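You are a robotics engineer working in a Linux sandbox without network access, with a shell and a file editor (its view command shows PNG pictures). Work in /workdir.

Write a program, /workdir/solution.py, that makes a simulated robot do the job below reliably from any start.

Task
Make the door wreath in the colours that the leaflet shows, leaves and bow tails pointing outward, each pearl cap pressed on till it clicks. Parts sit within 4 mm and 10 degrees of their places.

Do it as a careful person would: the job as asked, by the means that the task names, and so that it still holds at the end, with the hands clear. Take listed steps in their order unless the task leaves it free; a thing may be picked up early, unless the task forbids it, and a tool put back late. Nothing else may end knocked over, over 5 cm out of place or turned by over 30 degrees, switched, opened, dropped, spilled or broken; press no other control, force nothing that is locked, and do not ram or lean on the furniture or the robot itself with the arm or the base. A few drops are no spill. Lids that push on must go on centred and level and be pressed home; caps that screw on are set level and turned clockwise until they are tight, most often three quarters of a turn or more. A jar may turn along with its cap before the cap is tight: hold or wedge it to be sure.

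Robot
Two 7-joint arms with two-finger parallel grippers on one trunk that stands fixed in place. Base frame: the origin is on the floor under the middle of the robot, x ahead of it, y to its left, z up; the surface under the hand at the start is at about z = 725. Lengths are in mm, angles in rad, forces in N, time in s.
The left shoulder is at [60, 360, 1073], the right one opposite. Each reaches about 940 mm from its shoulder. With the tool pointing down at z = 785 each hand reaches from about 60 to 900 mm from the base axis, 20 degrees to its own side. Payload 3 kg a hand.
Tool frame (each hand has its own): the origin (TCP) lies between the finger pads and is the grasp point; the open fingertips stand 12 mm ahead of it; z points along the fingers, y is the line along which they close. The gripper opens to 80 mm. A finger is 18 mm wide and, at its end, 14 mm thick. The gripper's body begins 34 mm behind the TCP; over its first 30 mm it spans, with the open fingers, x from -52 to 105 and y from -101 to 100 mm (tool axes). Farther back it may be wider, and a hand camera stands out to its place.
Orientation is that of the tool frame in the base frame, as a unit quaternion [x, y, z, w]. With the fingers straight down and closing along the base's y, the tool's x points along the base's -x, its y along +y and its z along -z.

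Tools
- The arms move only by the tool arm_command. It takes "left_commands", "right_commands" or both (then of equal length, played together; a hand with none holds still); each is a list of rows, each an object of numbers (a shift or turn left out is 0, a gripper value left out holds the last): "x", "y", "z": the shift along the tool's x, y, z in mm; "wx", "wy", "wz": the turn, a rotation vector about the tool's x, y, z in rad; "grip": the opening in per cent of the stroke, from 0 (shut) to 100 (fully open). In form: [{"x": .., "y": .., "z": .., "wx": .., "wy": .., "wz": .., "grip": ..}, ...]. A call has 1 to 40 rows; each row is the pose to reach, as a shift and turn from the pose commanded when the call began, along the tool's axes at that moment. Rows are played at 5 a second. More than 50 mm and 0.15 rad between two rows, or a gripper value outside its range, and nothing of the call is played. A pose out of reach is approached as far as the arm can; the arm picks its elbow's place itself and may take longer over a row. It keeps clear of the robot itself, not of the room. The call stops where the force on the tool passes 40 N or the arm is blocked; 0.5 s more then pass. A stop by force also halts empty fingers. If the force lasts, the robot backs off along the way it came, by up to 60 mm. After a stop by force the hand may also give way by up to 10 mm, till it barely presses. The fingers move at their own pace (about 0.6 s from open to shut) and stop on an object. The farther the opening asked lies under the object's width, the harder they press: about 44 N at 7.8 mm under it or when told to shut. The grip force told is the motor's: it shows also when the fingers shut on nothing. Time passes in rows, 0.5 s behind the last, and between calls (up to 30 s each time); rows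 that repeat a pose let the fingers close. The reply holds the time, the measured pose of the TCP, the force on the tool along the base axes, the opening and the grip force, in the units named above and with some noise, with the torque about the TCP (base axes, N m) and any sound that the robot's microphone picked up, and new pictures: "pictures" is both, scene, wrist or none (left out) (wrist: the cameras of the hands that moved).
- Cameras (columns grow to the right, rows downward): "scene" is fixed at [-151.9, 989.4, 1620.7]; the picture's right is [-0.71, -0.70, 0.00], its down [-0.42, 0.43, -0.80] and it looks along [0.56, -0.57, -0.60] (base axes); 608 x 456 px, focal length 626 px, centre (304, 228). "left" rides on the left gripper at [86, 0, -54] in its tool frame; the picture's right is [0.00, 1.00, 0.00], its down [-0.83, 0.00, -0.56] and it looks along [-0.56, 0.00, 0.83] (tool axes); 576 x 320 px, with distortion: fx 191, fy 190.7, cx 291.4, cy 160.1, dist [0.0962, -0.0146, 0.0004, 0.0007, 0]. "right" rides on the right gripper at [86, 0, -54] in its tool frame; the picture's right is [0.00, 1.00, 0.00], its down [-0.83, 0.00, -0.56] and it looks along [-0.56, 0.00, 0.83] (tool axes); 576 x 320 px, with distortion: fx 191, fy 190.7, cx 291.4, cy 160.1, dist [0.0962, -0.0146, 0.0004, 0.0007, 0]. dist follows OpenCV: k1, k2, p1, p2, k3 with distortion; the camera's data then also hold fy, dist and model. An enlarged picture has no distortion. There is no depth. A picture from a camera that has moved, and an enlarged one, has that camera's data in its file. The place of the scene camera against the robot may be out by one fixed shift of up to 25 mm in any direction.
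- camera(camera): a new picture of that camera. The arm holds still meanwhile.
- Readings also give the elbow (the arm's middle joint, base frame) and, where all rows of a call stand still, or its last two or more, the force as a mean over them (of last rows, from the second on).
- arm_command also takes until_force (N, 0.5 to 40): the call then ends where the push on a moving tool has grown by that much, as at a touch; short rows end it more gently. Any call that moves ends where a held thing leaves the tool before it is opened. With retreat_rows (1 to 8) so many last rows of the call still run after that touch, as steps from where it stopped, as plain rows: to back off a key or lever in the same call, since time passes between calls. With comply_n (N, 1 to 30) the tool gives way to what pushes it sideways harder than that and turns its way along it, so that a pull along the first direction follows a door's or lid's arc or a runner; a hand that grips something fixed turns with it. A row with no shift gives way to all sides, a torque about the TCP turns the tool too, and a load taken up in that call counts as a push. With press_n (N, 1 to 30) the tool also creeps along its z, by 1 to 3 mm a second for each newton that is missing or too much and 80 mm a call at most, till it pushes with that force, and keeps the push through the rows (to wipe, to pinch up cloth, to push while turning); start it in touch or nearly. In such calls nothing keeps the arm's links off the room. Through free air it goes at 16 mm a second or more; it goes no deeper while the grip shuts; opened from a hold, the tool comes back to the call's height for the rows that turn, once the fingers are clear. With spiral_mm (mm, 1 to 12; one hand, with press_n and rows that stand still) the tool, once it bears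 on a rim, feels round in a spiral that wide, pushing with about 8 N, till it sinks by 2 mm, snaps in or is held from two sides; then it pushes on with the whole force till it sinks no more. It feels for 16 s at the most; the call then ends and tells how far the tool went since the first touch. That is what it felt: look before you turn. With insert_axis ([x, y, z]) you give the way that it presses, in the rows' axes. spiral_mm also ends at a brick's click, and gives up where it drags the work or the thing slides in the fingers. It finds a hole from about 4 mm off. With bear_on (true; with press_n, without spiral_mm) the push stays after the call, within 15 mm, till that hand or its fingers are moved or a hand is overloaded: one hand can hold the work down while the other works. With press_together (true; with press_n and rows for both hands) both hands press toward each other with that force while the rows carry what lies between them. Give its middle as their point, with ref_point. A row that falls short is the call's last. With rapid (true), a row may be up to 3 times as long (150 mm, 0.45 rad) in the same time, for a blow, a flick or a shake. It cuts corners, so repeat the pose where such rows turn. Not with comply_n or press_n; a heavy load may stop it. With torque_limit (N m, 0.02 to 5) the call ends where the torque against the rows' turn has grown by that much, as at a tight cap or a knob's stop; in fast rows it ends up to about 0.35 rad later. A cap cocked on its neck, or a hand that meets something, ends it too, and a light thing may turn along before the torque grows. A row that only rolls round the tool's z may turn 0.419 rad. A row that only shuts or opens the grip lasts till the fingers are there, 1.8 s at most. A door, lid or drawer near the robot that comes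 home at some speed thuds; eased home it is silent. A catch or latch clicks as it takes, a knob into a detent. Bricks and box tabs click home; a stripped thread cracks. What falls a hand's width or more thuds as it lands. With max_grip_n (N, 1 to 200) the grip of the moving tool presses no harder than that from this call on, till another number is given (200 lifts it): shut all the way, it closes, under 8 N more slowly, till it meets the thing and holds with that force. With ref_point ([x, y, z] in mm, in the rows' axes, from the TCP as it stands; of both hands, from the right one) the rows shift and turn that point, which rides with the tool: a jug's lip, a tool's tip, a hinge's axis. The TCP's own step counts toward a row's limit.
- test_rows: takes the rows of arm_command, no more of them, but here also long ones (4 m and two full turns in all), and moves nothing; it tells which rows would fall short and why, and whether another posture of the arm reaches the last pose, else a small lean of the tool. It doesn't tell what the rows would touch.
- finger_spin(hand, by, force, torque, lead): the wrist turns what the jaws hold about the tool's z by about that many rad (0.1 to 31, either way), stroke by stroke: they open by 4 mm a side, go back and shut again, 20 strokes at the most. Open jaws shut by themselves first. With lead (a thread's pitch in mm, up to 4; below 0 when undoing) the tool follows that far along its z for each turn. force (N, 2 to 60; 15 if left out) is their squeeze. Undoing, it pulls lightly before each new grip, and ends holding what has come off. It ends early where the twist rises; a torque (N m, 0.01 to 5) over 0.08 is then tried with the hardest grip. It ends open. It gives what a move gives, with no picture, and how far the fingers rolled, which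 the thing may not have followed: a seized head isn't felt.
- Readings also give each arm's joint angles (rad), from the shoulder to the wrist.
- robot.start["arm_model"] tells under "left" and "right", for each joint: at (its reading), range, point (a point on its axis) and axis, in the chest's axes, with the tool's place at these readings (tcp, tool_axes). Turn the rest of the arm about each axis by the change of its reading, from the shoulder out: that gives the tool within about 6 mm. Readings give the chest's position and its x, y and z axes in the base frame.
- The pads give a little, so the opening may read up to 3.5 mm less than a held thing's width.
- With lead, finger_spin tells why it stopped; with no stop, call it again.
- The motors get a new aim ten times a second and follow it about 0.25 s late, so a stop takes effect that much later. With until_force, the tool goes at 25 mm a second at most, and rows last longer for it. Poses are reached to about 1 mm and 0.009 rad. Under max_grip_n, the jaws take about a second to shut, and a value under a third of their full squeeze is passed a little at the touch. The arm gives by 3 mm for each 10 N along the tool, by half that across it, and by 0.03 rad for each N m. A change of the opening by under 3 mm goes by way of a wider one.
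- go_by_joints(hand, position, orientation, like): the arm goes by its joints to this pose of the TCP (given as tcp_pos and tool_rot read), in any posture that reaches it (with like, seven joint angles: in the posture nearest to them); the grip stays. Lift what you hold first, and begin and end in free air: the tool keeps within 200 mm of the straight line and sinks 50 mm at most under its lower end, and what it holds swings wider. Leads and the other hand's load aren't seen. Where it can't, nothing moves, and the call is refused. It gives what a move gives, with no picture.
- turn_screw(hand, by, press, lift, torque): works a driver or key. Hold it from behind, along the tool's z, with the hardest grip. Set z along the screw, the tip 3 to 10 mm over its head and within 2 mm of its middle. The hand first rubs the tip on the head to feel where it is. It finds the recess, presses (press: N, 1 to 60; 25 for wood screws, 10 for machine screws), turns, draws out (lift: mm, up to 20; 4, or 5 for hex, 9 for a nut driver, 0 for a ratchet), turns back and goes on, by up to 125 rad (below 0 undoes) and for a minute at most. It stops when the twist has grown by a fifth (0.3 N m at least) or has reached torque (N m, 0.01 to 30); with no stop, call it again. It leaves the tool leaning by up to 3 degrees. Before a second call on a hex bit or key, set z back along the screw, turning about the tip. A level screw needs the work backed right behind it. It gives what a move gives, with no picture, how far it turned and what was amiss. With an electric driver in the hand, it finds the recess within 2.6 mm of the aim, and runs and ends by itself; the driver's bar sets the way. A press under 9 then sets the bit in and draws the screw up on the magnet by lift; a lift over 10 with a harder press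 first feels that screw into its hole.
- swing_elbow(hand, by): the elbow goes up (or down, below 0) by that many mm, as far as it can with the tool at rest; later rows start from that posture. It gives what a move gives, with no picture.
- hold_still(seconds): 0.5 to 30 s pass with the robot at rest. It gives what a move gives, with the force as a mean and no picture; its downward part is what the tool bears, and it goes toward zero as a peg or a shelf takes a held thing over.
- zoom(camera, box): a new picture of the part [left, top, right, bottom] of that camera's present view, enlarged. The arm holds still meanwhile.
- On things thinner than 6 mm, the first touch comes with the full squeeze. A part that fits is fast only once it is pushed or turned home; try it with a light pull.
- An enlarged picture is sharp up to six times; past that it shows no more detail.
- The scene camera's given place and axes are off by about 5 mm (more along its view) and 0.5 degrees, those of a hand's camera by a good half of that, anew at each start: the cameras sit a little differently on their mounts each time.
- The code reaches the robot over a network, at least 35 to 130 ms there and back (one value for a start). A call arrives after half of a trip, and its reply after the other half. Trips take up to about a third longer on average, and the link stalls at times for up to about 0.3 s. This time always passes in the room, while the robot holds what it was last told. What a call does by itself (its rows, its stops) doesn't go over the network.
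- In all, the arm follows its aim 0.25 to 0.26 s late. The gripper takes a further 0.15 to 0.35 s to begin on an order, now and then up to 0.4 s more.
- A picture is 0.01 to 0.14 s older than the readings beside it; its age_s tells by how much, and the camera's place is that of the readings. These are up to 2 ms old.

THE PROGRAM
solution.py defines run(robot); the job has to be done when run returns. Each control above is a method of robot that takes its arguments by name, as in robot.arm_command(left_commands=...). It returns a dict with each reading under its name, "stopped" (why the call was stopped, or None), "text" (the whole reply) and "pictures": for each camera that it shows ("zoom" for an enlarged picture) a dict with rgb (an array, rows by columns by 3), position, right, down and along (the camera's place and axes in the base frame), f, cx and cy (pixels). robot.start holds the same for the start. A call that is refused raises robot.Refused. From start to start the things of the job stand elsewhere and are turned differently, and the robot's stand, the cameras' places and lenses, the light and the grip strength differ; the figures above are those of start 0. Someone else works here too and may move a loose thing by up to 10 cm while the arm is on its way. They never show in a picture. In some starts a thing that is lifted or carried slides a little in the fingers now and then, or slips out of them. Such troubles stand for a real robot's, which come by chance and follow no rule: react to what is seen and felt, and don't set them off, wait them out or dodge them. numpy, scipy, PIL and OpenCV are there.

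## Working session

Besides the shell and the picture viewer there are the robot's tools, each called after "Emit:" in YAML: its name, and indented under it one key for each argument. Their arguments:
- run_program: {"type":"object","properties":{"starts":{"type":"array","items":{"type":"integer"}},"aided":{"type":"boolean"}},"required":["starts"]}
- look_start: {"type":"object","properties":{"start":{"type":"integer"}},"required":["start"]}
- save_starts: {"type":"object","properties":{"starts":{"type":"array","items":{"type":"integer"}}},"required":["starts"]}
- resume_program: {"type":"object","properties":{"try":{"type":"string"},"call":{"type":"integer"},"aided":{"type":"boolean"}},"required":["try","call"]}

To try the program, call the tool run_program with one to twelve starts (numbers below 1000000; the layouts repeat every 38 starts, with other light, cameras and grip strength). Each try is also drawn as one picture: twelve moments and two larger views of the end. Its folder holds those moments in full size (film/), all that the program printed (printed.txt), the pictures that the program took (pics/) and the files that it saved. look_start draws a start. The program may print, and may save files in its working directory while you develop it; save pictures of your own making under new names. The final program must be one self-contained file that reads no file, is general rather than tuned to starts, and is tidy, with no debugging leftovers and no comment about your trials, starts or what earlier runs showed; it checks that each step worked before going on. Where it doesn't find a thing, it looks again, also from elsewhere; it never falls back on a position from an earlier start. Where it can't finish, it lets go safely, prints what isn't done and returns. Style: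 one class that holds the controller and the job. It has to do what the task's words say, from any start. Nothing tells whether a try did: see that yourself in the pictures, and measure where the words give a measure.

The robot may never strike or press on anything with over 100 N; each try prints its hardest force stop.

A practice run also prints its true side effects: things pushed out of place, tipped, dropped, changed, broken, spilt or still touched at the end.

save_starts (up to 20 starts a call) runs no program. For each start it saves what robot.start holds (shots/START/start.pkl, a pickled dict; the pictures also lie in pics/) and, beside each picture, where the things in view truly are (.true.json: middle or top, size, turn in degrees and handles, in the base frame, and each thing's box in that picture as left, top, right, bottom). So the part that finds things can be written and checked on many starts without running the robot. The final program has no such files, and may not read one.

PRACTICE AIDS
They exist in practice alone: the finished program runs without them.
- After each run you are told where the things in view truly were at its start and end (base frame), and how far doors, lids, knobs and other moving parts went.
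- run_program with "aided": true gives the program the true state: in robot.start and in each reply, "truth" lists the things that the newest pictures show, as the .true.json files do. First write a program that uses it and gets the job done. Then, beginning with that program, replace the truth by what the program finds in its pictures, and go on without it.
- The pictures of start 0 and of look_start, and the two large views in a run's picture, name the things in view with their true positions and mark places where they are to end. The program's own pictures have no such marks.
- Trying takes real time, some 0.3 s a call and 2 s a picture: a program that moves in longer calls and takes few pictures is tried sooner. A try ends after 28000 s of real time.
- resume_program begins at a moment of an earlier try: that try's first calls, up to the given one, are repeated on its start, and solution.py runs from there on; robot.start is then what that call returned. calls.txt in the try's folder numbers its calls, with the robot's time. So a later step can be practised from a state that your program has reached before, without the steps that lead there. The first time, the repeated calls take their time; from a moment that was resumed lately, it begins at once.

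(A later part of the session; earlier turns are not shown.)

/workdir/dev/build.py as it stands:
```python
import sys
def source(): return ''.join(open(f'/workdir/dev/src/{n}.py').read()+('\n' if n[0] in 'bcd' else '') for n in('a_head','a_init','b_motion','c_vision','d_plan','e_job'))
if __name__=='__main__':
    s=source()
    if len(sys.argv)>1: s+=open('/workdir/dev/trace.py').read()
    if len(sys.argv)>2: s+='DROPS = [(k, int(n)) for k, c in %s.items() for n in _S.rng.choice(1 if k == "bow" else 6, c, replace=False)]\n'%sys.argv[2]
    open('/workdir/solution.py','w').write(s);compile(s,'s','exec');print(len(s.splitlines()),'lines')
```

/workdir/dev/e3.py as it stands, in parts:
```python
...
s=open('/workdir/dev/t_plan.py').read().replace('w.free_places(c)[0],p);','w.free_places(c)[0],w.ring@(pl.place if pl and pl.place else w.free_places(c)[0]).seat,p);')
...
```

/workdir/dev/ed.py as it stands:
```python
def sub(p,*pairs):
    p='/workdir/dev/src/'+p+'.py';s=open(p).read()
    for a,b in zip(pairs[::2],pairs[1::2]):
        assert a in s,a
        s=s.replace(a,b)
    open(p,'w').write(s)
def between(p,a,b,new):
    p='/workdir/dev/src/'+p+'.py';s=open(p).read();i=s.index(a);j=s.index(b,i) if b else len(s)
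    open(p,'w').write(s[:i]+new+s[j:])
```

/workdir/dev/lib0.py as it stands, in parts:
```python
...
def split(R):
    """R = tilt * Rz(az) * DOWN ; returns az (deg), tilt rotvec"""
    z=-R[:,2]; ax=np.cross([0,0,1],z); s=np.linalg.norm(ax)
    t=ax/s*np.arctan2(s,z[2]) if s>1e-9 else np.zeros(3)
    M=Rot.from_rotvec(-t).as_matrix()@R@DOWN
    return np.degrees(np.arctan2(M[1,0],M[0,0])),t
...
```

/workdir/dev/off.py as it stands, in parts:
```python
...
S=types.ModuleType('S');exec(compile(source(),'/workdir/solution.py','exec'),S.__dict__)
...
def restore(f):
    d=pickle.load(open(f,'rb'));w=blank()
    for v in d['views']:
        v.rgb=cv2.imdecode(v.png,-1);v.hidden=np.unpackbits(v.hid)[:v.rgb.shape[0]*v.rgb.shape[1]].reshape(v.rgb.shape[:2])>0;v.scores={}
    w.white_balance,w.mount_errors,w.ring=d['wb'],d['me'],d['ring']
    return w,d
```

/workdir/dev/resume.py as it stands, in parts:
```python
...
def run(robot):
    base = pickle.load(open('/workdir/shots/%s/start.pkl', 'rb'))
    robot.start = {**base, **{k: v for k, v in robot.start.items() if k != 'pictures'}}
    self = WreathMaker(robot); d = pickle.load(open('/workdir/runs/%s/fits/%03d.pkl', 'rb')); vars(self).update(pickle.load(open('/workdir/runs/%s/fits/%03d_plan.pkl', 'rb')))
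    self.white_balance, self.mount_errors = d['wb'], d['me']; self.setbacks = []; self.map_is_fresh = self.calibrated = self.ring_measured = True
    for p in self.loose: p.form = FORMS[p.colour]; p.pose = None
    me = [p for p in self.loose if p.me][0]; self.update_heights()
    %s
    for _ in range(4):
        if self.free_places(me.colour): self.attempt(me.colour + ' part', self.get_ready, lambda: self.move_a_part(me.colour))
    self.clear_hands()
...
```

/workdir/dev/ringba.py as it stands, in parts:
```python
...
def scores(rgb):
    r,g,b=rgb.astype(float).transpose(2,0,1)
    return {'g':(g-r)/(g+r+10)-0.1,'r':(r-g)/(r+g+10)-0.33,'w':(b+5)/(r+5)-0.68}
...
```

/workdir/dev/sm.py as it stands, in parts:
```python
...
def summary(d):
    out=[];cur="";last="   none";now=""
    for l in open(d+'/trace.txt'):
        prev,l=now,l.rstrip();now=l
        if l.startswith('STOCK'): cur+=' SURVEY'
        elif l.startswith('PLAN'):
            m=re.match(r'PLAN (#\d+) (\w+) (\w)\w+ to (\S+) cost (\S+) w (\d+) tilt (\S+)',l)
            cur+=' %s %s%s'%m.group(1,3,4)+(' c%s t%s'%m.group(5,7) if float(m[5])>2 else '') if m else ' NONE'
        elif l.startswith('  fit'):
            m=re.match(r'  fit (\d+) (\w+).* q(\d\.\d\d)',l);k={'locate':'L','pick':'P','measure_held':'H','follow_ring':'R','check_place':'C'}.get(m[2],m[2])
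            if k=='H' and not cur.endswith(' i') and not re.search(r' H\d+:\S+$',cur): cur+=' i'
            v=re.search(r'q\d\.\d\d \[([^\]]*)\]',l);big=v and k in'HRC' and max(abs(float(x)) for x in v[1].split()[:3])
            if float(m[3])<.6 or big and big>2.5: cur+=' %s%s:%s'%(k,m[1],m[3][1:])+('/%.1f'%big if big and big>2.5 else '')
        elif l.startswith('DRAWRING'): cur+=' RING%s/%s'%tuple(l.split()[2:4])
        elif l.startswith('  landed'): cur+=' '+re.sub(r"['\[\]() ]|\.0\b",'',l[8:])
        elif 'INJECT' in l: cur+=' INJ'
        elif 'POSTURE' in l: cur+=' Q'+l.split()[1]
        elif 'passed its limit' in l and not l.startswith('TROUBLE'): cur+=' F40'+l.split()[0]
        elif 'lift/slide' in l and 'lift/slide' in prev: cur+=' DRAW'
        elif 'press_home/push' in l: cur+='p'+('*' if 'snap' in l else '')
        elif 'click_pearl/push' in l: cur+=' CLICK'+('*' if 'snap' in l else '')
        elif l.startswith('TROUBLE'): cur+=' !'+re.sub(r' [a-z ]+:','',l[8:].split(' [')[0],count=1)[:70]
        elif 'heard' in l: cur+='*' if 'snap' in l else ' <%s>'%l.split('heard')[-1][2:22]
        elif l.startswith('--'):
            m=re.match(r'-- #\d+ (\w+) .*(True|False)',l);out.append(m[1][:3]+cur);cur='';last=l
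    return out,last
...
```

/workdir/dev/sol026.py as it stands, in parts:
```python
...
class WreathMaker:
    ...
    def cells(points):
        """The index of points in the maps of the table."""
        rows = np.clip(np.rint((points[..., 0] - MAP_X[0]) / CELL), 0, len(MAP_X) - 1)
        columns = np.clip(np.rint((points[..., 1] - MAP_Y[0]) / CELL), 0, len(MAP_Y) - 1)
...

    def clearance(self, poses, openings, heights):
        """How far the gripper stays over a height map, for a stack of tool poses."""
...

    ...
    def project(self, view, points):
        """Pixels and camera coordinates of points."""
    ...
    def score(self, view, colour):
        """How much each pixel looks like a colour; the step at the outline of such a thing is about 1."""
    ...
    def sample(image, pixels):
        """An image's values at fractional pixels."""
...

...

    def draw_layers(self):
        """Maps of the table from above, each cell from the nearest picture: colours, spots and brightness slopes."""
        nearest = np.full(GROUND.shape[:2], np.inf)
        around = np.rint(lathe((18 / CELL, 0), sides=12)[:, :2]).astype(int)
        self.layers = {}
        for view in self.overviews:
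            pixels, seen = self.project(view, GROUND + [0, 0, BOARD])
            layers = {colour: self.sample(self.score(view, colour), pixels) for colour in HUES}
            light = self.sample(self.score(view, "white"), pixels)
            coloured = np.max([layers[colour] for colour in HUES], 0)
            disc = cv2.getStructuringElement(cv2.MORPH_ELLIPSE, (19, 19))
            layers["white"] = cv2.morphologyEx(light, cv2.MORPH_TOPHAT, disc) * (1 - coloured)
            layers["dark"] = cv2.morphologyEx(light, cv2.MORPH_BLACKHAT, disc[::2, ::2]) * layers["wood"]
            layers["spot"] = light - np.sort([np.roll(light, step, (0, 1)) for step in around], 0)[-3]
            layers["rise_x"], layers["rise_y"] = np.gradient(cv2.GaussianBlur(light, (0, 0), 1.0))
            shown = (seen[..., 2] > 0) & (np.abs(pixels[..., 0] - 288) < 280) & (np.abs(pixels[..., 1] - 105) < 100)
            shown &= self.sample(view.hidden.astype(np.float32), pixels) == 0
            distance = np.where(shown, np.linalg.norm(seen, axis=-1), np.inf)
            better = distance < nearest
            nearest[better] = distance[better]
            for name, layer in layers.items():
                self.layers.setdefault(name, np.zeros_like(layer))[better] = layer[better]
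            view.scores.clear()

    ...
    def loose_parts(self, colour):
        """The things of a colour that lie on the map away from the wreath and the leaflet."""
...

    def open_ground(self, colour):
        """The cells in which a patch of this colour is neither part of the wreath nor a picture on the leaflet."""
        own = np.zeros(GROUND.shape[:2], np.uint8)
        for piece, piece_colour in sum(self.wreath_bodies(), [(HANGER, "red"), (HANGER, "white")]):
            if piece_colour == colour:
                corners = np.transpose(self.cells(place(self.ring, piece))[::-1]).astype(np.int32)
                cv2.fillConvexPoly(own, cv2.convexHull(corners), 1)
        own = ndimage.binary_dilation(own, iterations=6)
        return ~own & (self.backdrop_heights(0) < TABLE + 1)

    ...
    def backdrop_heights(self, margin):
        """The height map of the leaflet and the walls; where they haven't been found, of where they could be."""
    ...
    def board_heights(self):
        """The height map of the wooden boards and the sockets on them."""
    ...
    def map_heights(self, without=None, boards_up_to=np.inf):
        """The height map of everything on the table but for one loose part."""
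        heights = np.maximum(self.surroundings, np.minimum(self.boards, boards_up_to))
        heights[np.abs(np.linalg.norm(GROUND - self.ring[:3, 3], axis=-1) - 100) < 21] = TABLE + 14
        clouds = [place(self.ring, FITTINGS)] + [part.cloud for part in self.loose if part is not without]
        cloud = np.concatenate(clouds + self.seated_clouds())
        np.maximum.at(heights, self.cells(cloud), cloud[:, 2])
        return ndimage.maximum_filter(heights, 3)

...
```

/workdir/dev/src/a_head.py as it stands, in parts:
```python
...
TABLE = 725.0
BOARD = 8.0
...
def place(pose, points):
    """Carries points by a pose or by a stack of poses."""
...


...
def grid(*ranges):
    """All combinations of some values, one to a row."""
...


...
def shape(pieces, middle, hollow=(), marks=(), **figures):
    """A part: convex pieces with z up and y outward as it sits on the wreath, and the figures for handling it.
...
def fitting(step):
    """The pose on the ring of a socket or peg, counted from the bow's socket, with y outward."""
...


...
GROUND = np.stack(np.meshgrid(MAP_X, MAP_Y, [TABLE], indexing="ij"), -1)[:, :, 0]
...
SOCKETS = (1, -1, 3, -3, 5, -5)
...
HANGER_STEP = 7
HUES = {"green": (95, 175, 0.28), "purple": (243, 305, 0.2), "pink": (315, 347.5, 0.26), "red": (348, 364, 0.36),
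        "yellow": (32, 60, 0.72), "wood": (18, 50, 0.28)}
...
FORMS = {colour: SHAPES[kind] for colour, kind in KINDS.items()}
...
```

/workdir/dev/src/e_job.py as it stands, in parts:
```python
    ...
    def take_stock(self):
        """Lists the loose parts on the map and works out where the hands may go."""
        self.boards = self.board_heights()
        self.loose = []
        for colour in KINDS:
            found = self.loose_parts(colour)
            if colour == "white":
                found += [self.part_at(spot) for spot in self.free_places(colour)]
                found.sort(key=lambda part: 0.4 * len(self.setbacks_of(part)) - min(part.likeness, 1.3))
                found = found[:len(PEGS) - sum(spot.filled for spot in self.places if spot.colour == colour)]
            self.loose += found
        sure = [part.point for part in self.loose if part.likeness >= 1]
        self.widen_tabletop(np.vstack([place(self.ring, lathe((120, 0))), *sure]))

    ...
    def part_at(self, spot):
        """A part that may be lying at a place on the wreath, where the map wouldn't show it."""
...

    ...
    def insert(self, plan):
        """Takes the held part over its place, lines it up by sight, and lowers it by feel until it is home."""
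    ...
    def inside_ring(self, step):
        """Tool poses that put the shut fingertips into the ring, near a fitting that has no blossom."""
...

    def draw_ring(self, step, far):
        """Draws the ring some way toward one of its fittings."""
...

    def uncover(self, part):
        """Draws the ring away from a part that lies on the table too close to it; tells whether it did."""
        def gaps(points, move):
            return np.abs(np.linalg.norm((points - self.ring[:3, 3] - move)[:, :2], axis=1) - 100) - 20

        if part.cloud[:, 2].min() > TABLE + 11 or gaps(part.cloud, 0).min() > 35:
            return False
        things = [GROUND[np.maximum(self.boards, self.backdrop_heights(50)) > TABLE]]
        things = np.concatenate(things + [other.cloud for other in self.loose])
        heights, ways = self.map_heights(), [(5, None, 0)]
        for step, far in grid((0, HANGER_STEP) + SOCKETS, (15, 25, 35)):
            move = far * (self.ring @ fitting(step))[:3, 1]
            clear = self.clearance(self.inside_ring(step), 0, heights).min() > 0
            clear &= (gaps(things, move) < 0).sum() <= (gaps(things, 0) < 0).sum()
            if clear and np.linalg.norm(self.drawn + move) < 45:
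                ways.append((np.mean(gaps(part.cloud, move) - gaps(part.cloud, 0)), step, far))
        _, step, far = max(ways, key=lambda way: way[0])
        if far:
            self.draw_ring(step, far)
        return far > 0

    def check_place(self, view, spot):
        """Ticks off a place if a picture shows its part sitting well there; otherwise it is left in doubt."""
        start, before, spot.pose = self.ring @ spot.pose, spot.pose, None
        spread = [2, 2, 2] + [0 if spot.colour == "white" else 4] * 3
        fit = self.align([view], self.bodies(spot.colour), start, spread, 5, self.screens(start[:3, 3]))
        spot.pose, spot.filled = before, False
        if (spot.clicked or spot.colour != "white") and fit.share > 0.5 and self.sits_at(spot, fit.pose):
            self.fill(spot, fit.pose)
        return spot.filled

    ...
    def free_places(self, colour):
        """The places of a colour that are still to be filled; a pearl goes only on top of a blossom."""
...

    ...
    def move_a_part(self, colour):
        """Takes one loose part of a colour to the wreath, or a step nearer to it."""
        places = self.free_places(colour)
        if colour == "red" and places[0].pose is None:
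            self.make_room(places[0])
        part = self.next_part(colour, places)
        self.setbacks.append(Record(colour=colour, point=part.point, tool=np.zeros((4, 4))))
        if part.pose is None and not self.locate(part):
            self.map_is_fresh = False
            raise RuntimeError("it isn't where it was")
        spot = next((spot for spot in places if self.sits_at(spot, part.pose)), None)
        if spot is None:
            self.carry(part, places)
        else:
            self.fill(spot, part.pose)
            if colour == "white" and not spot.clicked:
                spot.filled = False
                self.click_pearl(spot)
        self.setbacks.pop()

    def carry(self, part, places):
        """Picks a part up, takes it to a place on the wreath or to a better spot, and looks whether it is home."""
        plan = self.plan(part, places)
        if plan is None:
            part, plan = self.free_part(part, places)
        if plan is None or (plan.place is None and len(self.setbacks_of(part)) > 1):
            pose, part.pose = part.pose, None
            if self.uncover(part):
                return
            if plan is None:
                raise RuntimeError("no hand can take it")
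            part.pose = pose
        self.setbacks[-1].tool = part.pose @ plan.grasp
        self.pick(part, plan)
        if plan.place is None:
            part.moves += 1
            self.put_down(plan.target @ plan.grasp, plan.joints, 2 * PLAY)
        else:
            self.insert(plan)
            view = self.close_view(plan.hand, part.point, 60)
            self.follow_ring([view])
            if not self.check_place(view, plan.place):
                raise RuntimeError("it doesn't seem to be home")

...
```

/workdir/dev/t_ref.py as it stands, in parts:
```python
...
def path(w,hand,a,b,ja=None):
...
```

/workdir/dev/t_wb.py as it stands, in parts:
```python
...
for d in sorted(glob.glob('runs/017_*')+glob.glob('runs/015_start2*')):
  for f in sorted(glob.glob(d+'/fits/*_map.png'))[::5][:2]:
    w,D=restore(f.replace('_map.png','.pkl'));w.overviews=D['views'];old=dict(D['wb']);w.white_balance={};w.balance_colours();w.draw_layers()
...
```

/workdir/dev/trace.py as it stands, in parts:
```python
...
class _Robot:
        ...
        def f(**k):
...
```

View /workdir/dev/m1.png

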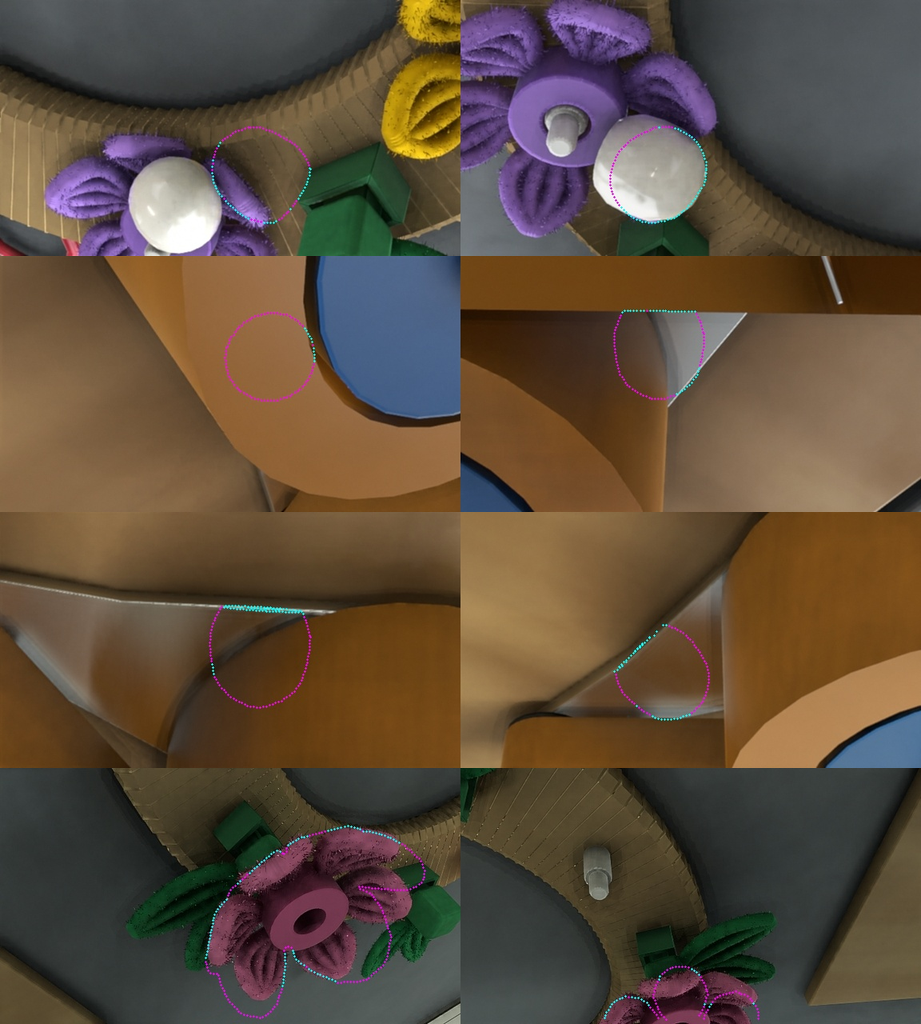

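```bash
cd /workdir; cat > dev/t_vote.py <<'E'
import sys;sys.path.insert(0,'dev')
from off import *
def votes(w,colour,points,how):
    out=[]
    for view in w.overviews:
        if np.linalg.norm(view.mount[:3,3]-w.ring[:3,3])>480: continue
        pixels,seen=w.project(view,points)
        shown=(seen[...,2]>0)&(np.abs(pixels[...,0]-288)<280)&(np.abs(pixels[...,1]-105)<100)&(w.sample(view.hidden.astype(np.float32),pixels)==0)
        if not shown.any(): continue
        im=w.score(view,colour)
        if colour=='white':
            im=cv2.morphologyEx(im,cv2.MORPH_TOPHAT,cv2.getStructuringElement(cv2.MORPH_ELLIPSE,(25,25)))*(1-np.max([w.score(view,c) for c in S.HUES],0))
            im=np.minimum(im,1.5)
        im=cv2.GaussianBlur(im,(0,0),3 if colour=='white' else 7)
        out.append(np.where(shown,w.sample(im,pixels),np.nan))
    out=np.array(out);n=np.isfinite(out).sum(0)
    return np.nansum(out,0)/np.maximum(n,2) if how==0 else np.exp(np.nansum(np.log(out+.1),0)/np.maximum(n,1))*(n>1)-.1,n
import warnings;warnings.simplefilter('ignore')
for run in sys.argv[1:]:
  d0='runs/'+run.replace('/','_start');last=''
  ks=[int(f[-11:-8]) for f in sorted(glob.glob(d0+'/fits/*_map.png'))];i=0;lines=open(d0+'/trace.txt').read().splitlines()
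  for l in lines:
    if l.startswith('  landed'): last=l[8:60]
    if l.startswith('DROP'): kind=l.split()[2]
    if l.startswith('STOCK'):
        k=ks[i];i+=1
        if not last or kind!='pearl': last='';continue
        w,d=restore(d0+'/fits/%03d.pkl'%k);w.overviews=d['views'];w.places=d['places']
        P=S.grid(range(-156,157,3),range(-156,157,3));P=P[np.abs(np.hypot(*P.T)-100)<55]
        pts=S.place(w.ring,np.stack([np.c_[P,np.full(len(P),z)] for z in range(9,48,4)]))
        t=time.time();v,n=votes(w,'white',pts,1);s=''
        seated=[w.part_at(p).point for p in w.places if p.filled and p.colour=='white']
        for q in seated:
            near=np.linalg.norm(pts-q,axis=-1);s+=' (%.2f)'%v[near<6].max();v[near<20]=0
        for _ in range(3):
            j=np.unravel_index(v.argmax(),v.shape);s+=' %s%.2f/%d'%(pts[j].round().astype(int),v[j],n[j]);v[np.linalg.norm(pts-pts[j],axis=-1)<25]=0
        print(run,k,last.replace("'pearl ', ",''),s,flush=True);last=''
E
python dev/t_vote.py 027/7 027/8 027/9 027/10 > /tmp/u0 2>&1 & python dev/t_vote.py 027/11 027/14 027/16 > /tmp/u1 2>&1; wait; cat /tmp/u0 /tmp/u1 | sed 's/\.0//g'
```

```text
027/7 127  []  (1.39) (1.40) [696 165 738]1.35/6 [649 274 734]0.79/3 [637  35 770]0.79/3
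027/7 153  [([484, 164, 734], 'r152', 79)]  (1.47) (1.36) (1.40) (1.41) [484 164 734]1.43/4 [694 165 738]1.36/6 [643 272 734]0.94/3
027/7 175  [([749, 42, 734], 'r130', 95)]  (1.46) (1.45) (1.39) (1.39) (1.47) [816 182 770]11/3 [731 271 734]0.79/6 [607  59 742]0.77/3
027/8 124  []  [665  10 738]1.39/6 [636 -86 734]0.77/3 [593 -14 754]0.72/3
027/8 156  []  (1.46) (1.39) (1.39) [579 149 758]1.48/3 [635 -85 734]10/2 [653 -73 754]0.92/2
027/8 176  [([761, 23, 756], 'r115', 57)]  (1.46) (1.47) (1.41) (1.39) [759  24 758]1.47/3 [634 -85 734]0.72/3 [598 -10 738]0.64/3
027/9 146  [([583, 167, 754], 'r104', 134)]  (1.37) (1.39) [581 167 762]1.34/3 [805 135 734]0.69/3 [730 -22 734]0.67/6
027/9 172  [([763, 50, 759], 'r111', 2)]  (1.46) (1.45) (1.40) (1.39) [763  49 758]1.47/4 [581 167 762]1.35/3 [608  19 742]0.88/3
027/10 130  [([567, 146, 734], 'r68', 79)]  [566 147 738]1.34/6 [582 111 754]0.68/3 [409 199 754]0.67/3
027/10 152  [([467, 247, 756], 'r114', 104)]  (1.36) [467 249 758]1.37/3 [567 233 754]0.74/3 [594  79 754]0.66/3
027/10 170  [([455, 90, 756], 'r84', 63)]  (1.46) (1.44) (1.36) [452  89 758]1.42/3 [462 246 762]1.40/3 [422 172 754]0.64/3
027/11 135  [([570, -52, 734], 'r159', 79)]  (1.44) (1.39) (1.36) [575 -50 738]0.96/3 [564 -42 762]0.66/2 [589   9 754]0.66/3
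027/11 152  [([775, 142, 734], 'r130', 94)]  (1.46) (1.45) (1.38) (1.38) [774 143 742]12/3 [653 -25 770]0.74/3 [599   1 742]0.68/3
027/11 175  []  (1.45) (1.46) (1.36) (1.39) (1.41) [723  15 758]1.36/7 [653 151 770]0.56/3 [589 -82 734]0.55/3
027/14 149  [([527, 211, 758], 'r84', 55)]  [527 214 758]1.39/6 [616  55 746]0.68/3 [569 284 734]0.67/5
027/14 197  [([470, 98, 756], 'r86', 141)]  (1.44) (1.34) (1.34) (1.43) [469  98 758]1.38/3 [571 281 746]0.70/3 [470 173 742]0.70/3
027/14 332  [([469, 89, 759], 'r88', 2)]  (1.42) (1.45) (1.32) (1.33) (1.43) [467  89 758]1.41/3 [468 173 742]0.76/3 [567 283 750]0.71/3
027/16 118  []  [843  94 746]1.37/4 [829 113 766]1.28/3 [831 140 762]1.14/3
027/16 132  []  (1.38) [751 155 754]1.41/4 [843  95 746]1.41/3 [829 111 766]1.28/3
```

```bash
cd /workdir; cat > /tmp/ed4.py <<'E'
import sys;sys.path.insert(0,'/workdir/dev')
from ed import *
sub('c_vision',
'''    def draw_layers(self):
''','''    def sight(self, view, points):
        """The pixels of some points in an overview, and their distances (infinite for those that don't show well)."""
        pixels, seen = self.project(view, points)
        shown = (seen[..., 2] > 0) & (np.abs(pixels[..., 0] - 288) < 280) & (np.abs(pixels[..., 1] - 105) < 100)
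        shown &= self.sample(view.hidden.astype(np.float32), pixels) == 0
        return pixels, np.where(shown, np.linalg.norm(seen, axis=-1), np.inf)

    def draw_layers(self):
''',
'''            pixels, seen = self.project(view, GROUND + [0, 0, BOARD])
''','''            pixels, distance = self.sight(view, GROUND + [0, 0, BOARD])
''',
'''            shown = (seen[..., 2] > 0) & (np.abs(pixels[..., 0] - 288) < 280) & (np.abs(pixels[..., 1] - 105) < 100)
            shown &= self.sample(view.hidden.astype(np.float32), pixels) == 0
            distance = np.where(shown, np.linalg.norm(seen, axis=-1), np.inf)
            better''','''            better''',
'''    def open_ground(self, colour):
''','''    def votes(self, colour, points):
        """How far the overviews agree that a thing of a colour is at some points."""
        total, count = np.zeros((2, *points.shape[:-1]))
        for view in self.overviews:
            pixels, distance = self.sight(view, points)
            if (shown := distance < 480).any():
                image = self.score(view, colour)
                if colour == "white":
                    disc = cv2.getStructuringElement(cv2.MORPH_ELLIPSE, (25, 25))
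                    plain = 1 - np.max([self.score(view, hue) for hue in HUES], 0)
                    image = np.minimum(cv2.morphologyEx(image, cv2.MORPH_TOPHAT, disc) * plain, 1.5)
                image = cv2.GaussianBlur(image, (0, 0), FORMS[colour].radius / 3.7)
                total += shown * np.log(self.sample(image, pixels) + 0.1)
                count += shown
                view.scores.clear()
        return np.exp(total / count.clip(1)) * (count > 1)

    def search_heights(self, colour, parts):
        """Corrects the places of parts that seem to lie at the wreath: they may be on top of it, over the map."""
        parts = [part for part in parts if self.gaps_to_ring(part.point) < 25]
        if not parts:
            return
        box = grid(range(-33, 34, 3), range(-33, 34, 3), range(9, 56, 4))
        points = np.array([[*part.point[:2], TABLE] + box for part in parts])
        votes = self.votes(colour, points) * (self.backdrop_heights(20)[self.cells(points)] < TABLE + 1)
        for spot in self.places:
            if spot.filled and spot.colour == colour:
                seen = place(np.linalg.inv(self.ring @ spot.pose), points)
                votes *= FORMS[colour].tree.query(seen, distance_upper_bound=8)[0] > 8
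        for part, near, worth in zip(parts, points, votes):
            point = near[worth.argmax()]
            if colour == "white":
                part.likeness = worth.max() - 0.45
            if worth.max() > 0.3:
                part.point, part.cloud = point, part.cloud + point - part.point
                votes *= np.linalg.norm(points - point, axis=-1) > 20

    def gaps_to_ring(self, points):
        """How far points are from the ring's band, seen from above."""
        return np.abs(np.linalg.norm((points - self.ring[:3, 3])[..., :2], axis=-1) - 100) - 20

    def open_ground(self, colour):
''')
sub('d_plan','heights[np.abs(np.linalg.norm(GROUND - self.ring[:3, 3], axis=-1) - 100) < 21] = TABLE + 14','heights[self.gaps_to_ring(GROUND) < 1] = TABLE + 14')
sub('e_job','''            found = self.loose_parts(colour)
            if colour == "white":
                found += [self.part_at(spot) for spot in self.free_places(colour)]
''','''            found = self.loose_parts(colour)
            found += [self.part_at(spot) for spot in self.places if spot.colour == colour == "white"]
            self.search_heights(colour, found)
            if colour == "white":
                found = [part for part in found if part.likeness > 0.5]
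''')
between('e_job','    def uncover(self, part):','    def check_place(self',
'''    def uncover(self, part):
        """Draws the ring away from a part that lies on the table too close to it; tells whether it did."""
        gaps = self.gaps_to_ring(part.cloud)
        if part.cloud[:, 2].min() > TABLE + 11 or gaps.min() > 35:
            return False
        things = [GROUND[np.maximum(self.boards, self.backdrop_heights(50)) > TABLE]]
        things = np.concatenate(things + [other.cloud for other in self.loose])
        heights, ways = self.map_heights(), [(5, None, 0)]
        for step, far in grid((0, HANGER_STEP) + SOCKETS, (15, 25, 35)):
            move = far * (self.ring @ fitting(step))[:3, 1]
            clear = self.clearance(self.inside_ring(step), 0, heights).min() > 0
            clear &= (self.gaps_to_ring(things - move) < 0).sum() <= (self.gaps_to_ring(things) < 0).sum()
            if clear and np.linalg.norm(self.drawn + move) < 45:
                ways.append((np.mean(self.gaps_to_ring(part.cloud - move) - gaps), step, far))
        _, step, far = max(ways, key=lambda way: way[0])
        if far:
            self.draw_ring(step, far)
        return far > 0

''')
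E
python /tmp/ed4.py; cat > dev/t_vote.py <<'E'
import sys;sys.path.insert(0,'dev')
from off import *
for run in sys.argv[1:]:
  d0='runs/'+run.replace('/','_start');last=''
  ks=[int(f[-11:-8]) for f in sorted(glob.glob(d0+'/fits/*_map.png'))];i=0
  for l in open(d0+'/trace.txt').read().splitlines():
    if l.startswith('  landed'): last=l[8:60]
    if l.startswith('DROP'): kind=l.split()[2]
    if l.startswith('STOCK'):
        k=ks[i];i+=1
        if not last: continue
        w,d=restore(d0+'/fits/%03d.pkl'%k);w.overviews=d['views'];w.places=d['places'];w.leaflet,w.wall=d['leaflet'],d['wall'];w.draw_layers();t=time.time();w.take_stock()
        import re
        print(run[4:],k,re.sub(r"\.0|[\[\]()',]",'',last),'|',*['%s%s%.2f'%(p.colour[0],p.point.round().astype(int),p.likeness) for p in w.loose if w.gaps_to_ring(p.point)<40],'w%d/%d'%(sum(p.colour=='white' for p in w.loose),sum(p.colour=='white' and not p.filled for p in w.places)),flush=True);last=''
E
python dev/t_vote.py 027/7 027/8 027/9 027/10 > /tmp/u0 2>&1 & python dev/t_vote.py 027/11 027/12 027/14 027/16 > /tmp/u1 2>&1; wait; cat /tmp/u0 /tmp/u1
```

```text
7 15  leaf s 708 38 744 r123 60 | g[708  40 746]1.00 w6/6
7 70  pink b 586 68 751 r83 35 | p[586  71 750]1.00 w6/6
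7 88  yellow 685 36 762 r112 61 | y[684  37 758]1.00 w6/6
7 127   | w[696 165 738]1.01 w4/4
7 153  pearl  484 164 734 r152 79 | w[482 164 737]1.66 w[695 162 738]1.01 w2/2
7 175  pearl  749 42 734 r130 95 | w1/1
7 196  ribbon 607 156 740 r29 180 | w0/0
8 15  leaf s 499 17 733 r152 23 | g[498  16 737]1.00 w[667 246 737]1.83 w6/6
8 72  yellow 647 30 740 r68 34 | w[668 244 737]1.63 y[658  33 734]1.00 w6/6
8 100  purple 744 130 762 r110 43 | p[739 132 770]1.00 w6/6
8 124   | w[665  10 737]1.52 w6/6
8 156   | w[578 148 758]1.13 w3/3
8 176  pearl  761 23 756 r115 57 | w[759  22 758]1.13 w2/2
8 197  ribbon 564 31 855 r95 5 | w0/0
9 42  leaf s 690 25 744 r115 33 | g[689  24 746]1.00 w[653 283 737]1.32 w6/6
9 73  pink b 559 226 742 r128 43 | w[653 283 737]1.48 p[561 228 742]1.00 w6/6
9 90  yellow 666 17 758 r88 57 | y[668  15 762]0.80 w6/6
9 146  pearl  583 167 754 r104 134 | w[583 168 762]0.99 w4/4
9 172  pearl  763 50 759 r111 2 | w[762  51 758]1.12 w[583 169 762]1.02 w2/2
9 259  ribbon 553 119 852 r114 3 | w[579 166 766]0.84 w1/1
10 15  leaf s 419 -12 733 r176 23 | w6/6
10 67  pink b 533 187 734 r52 4 | p[534 188 737]1.00 w6/6
10 88  yellow 497 17 744 r125 49 | y[504  15 734]1.00 w6/6
10 130  pearl  567 146 734 r68 79 | w[566 147 738]1.00 w6/6
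10 152  pearl  467 247 756 r114 104 | w[468 246 758]1.04 w5/5
10 170  pearl  455 90 756 r84 63 | w[451  90 758]1.07 w[462 244 758]1.04 w3/3
10 226  ribbon 674 142 744 r155 38 | r[671 143 737]1.00 w[431  74 758]1.11 w[462 247 762]1.03 w3/3
11 36  leaf s 595 -73 733 r165 23 | w6/6
11 61  pink b 602 165 757 r107 49 | p[598 166 762]1.00 w6/6
11 96  purple 777 53 747 r116 0 | p[777  56 746]1.00 w6/6
11 135  pearl  570 -52 734 r159 79 | w[571 -53 737]1.66 w3/3
11 152  pearl  775 142 734 r130 94 | w2/2
11 175   | w[724  19 758]1.07 w1/1
11 186  ribbon 620 64 740 r10 180 | w0/0
12 29  leaf s 602 81 749 r55 90 | g[609  77 737]1.00 w6/6
12 78  yellow 649 44 733 r37 180 | w6/6
14 40  leaf s 459 217 739 r126 44 | g[459 219 742]1.00 w6/6
14 58  pink b 578 33 777 r101 7 | p[577  32 778]1.00 w6/6
14 149  pearl  527 211 758 r84 55 | w[526 213 758]1.05 p[593  35 766]0.60 w6/6
14 197  pearl  470 98 756 r86 141 | w[469  96 758]1.04 p[590  34 766]0.73 w2/2
14 255  ribbon 681 139 744 r132 35 | r[666 137 754]1.00 w[469  96 758]1.02 p[591  38 762]0.60 w2/2
14 279  pink b 584 12 770 r124 37 | w[470  96 758]1.04 p[578  13 778]1.00 w2/2
14 332  pearl  469 89 759 r88 2 | w[467  90 758]1.06 w1/1
16 8  leaf s 741 183 733 r145 23 | g[741 185 737]1.00 w6/6
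16 54  pink b 574 169 743 r128 45 | p[574 172 738]1.00 w6/6
16 87  yellow 676 115 742 r72 46 | y[677 117 742]1.00 w6/6
16 118   | w6/6
16 132   | w[750 157 758]1.07 w5/5
```

```bash
cd /workdir; cat > dev/t_vote2.py <<'E'
import sys;sys.path.insert(0,'dev')
from off import *
for a in sys.argv[1:]:
    run,k=a.split(':');w,d=restore('runs/'+run.replace('/','_start')+'/fits/%03d.pkl'%int(k));w.overviews=d['views'];w.places=d['places'];w.leaflet,w.wall=d['leaflet'],d['wall'];w.draw_layers();w.boards=w.board_heights()
    f=w.loose_parts('white');n=len(f);b=['%s%.2f'%(p.point[:2].round().astype(int),p.likeness) for p in f];f+=[w.part_at(s) for s in w.places if s.colour=='white'];w.search_heights('white',f)
    print(a,*['%s>%s%.2f'%(x,p.point.round().astype(int),p.likeness) for x,p in zip(b,f)],'|',*['%.2f'%p.likeness for p in f[n:]])
E
python dev/t_vote2.py 027/7:175 027/11:152 027/16:118 027/9:172 027/9:259 027/10:226 027/14:197 027/14:58 027/8:72
```

```text
027/7:175 [617  55]0.77>[602  70 742]0.36 [628 237]0.81>[613 228 742]0.57 [637 812]0.75>[637 812 737]0.75 [677 819]0.54>[677 819 737]0.54 [751  38]1.06>[748  29 750]0.07 | 0.28 0.49 0.36 0.40 0.21 0.40
027/11:152 [631 175]0.56>[616 166 742]0.47 [636 762]0.92>[636 762 737]0.92 [654 509]1.01>[654 509 737]1.01 [776 144]1.03>[776 141 742]0.67 | 0.58 0.36 0.39 0.31 0.27 0.27
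027/16:118 [392 246]1.50>[392 246 737]1.50 [438 395]1.36>[438 395 737]1.36 [464 128]1.49>[464 128 737]1.49 [555 248]1.44>[555 248 737]1.44 [676  40]1.49>[676  40 737]1.49 [791 320]1.51>[791 320 737]1.51 | 0.29 0.17 0.10 0.07 0.37 0.83
027/9:172 [592 166]1.03>[583 169 762]1.02 [638 812]0.81>[638 812 737]0.81 [774  54]0.67>[762  51 758]1.12 | 0.40 0.57 0.43 0.28 0.58 0.30
027/9:259 [619  15]0.57>[604  30 742]0.39 [625 199]1.03>[592 166 750]0.70 | 0.34 0.84 0.26 0.41 0.32 0.41
027/10:226 [442 -78]1.38>[442 -78 737]1.38 [446  68]1.25>[431  74 758]1.11 | 0.27 0.49 1.03 0.41 0.30 0.81
027/14:197 [528 312]1.50>[528 312 737]1.50 | 0.39 0.34 0.34 0.28 0.57 1.04
027/14:58 [401 534]1.33>[401 534 737]1.33 [442 448]1.19>[442 448 737]1.19 [468 287]1.24>[468 287 737]1.24 [513 654]1.12>[513 654 737]1.12 [529 312]1.51>[529 312 737]1.51 [733 223]1.47>[733 223 737]1.47 | 0.43 0.14 0.36 0.47 0.34 0.36
027/8:72 [429 442]1.46>[429 442 737]1.46 [506 460]1.37>[506 460 737]1.37 [656 332]1.27>[656 332 737]1.27 [668 244]1.63>[668 244 737]1.63 [808 211]1.53>[808 211 737]1.53 [844 497]1.52>[844 497 737]1.52 | 0.49 0.29 0.27 0.41 0.42 0.49
```

```bash
cd /workdir; cat > /tmp/ed5.py <<'E'
import sys;sys.path.insert(0,'/workdir/dev')
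from ed import *
between('c_vision','        for part, near, worth in zip(parts, points, votes):','    def gaps_to_ring',
'''        for part, near, worth in zip(parts, points, votes):
            point = near[worth.argmax()]
            if worth.max() > (1.15 if colour == "white" else 0.3):
                part.point, part.cloud = point, part.cloud + point - part.point
                part.likeness = worth.max() - 0.3 if colour == "white" else part.likeness
                votes *= np.linalg.norm(points - point, axis=-1) > 20
            elif colour == "white":
                part.likeness *= 0.7

''')
sub('e_job','''                found = [part for part in found if part.likeness > 0.5]
''','''                found = [part for part in found if part.likeness > 0.3]
''',
'''        if spot is None:
            self.carry(part, places)
''','''        if spot is None:
            self.carry(part, [spot for spot in places if not self.blocked(spot, part)] or places)
''',
'''    def carry(self, part, places):
''','''    def blocked(self, spot, part):
        """Whether some loose part other than the given one lies over a place."""
        point = self.part_at(spot).point
        return any(np.linalg.norm((other.point - point)[:2]) < other.form.radius + 12
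                   for other in self.loose if other is not part)

    def carry(self, part, places):
''')
E
python /tmp/ed5.py; python dev/t_vote2.py 027/7:175 027/11:152 027/16:118 027/9:259 | cut -c1-300; python dev/build.py dev '{"leaf":1,"blossom":2,"pearl":5}'; python dev/mock.py 34
```

```text
027/7:175 [617  55]0.77>[617  55 737]0.54 [628 237]0.81>[628 237 737]0.57 [637 812]0.75>[637 812 737]0.75 [677 819]0.54>[677 819 737]0.54 [751  38]1.06>[751  38 737]0.74 | 0.21 0.21 0.21 0.21 0.21 0.21
027/11:152 [631 175]0.56>[631 175 737]0.39 [636 762]0.92>[636 762 737]0.92 [654 509]1.01>[654 509 737]1.01 [776 144]1.03>[776 144 737]0.72 | 0.21 0.21 0.21 0.21 0.21 0.21
027/16:118 [392 246]1.50>[392 246 737]1.50 [438 395]1.36>[438 395 737]1.36 [464 128]1.49>[464 128 737]1.49 [555 248]1.44>[555 248 737]1.44 [676  40]1.49>[676  40 737]1.49 [791 320]1.51>[791 320 737]1.51 | 0.21 0.21 0.21 0.21 0.21 0.98
027/9:259 [619  15]0.57>[619  15 737]0.40 [625 199]1.03>[625 199 737]0.72 | 0.21 1.13 0.21 0.21 0.21 0.21
1862 lines
The wreath is done.
34 rss275 legs 145 15s g:r-3(3.4)
```

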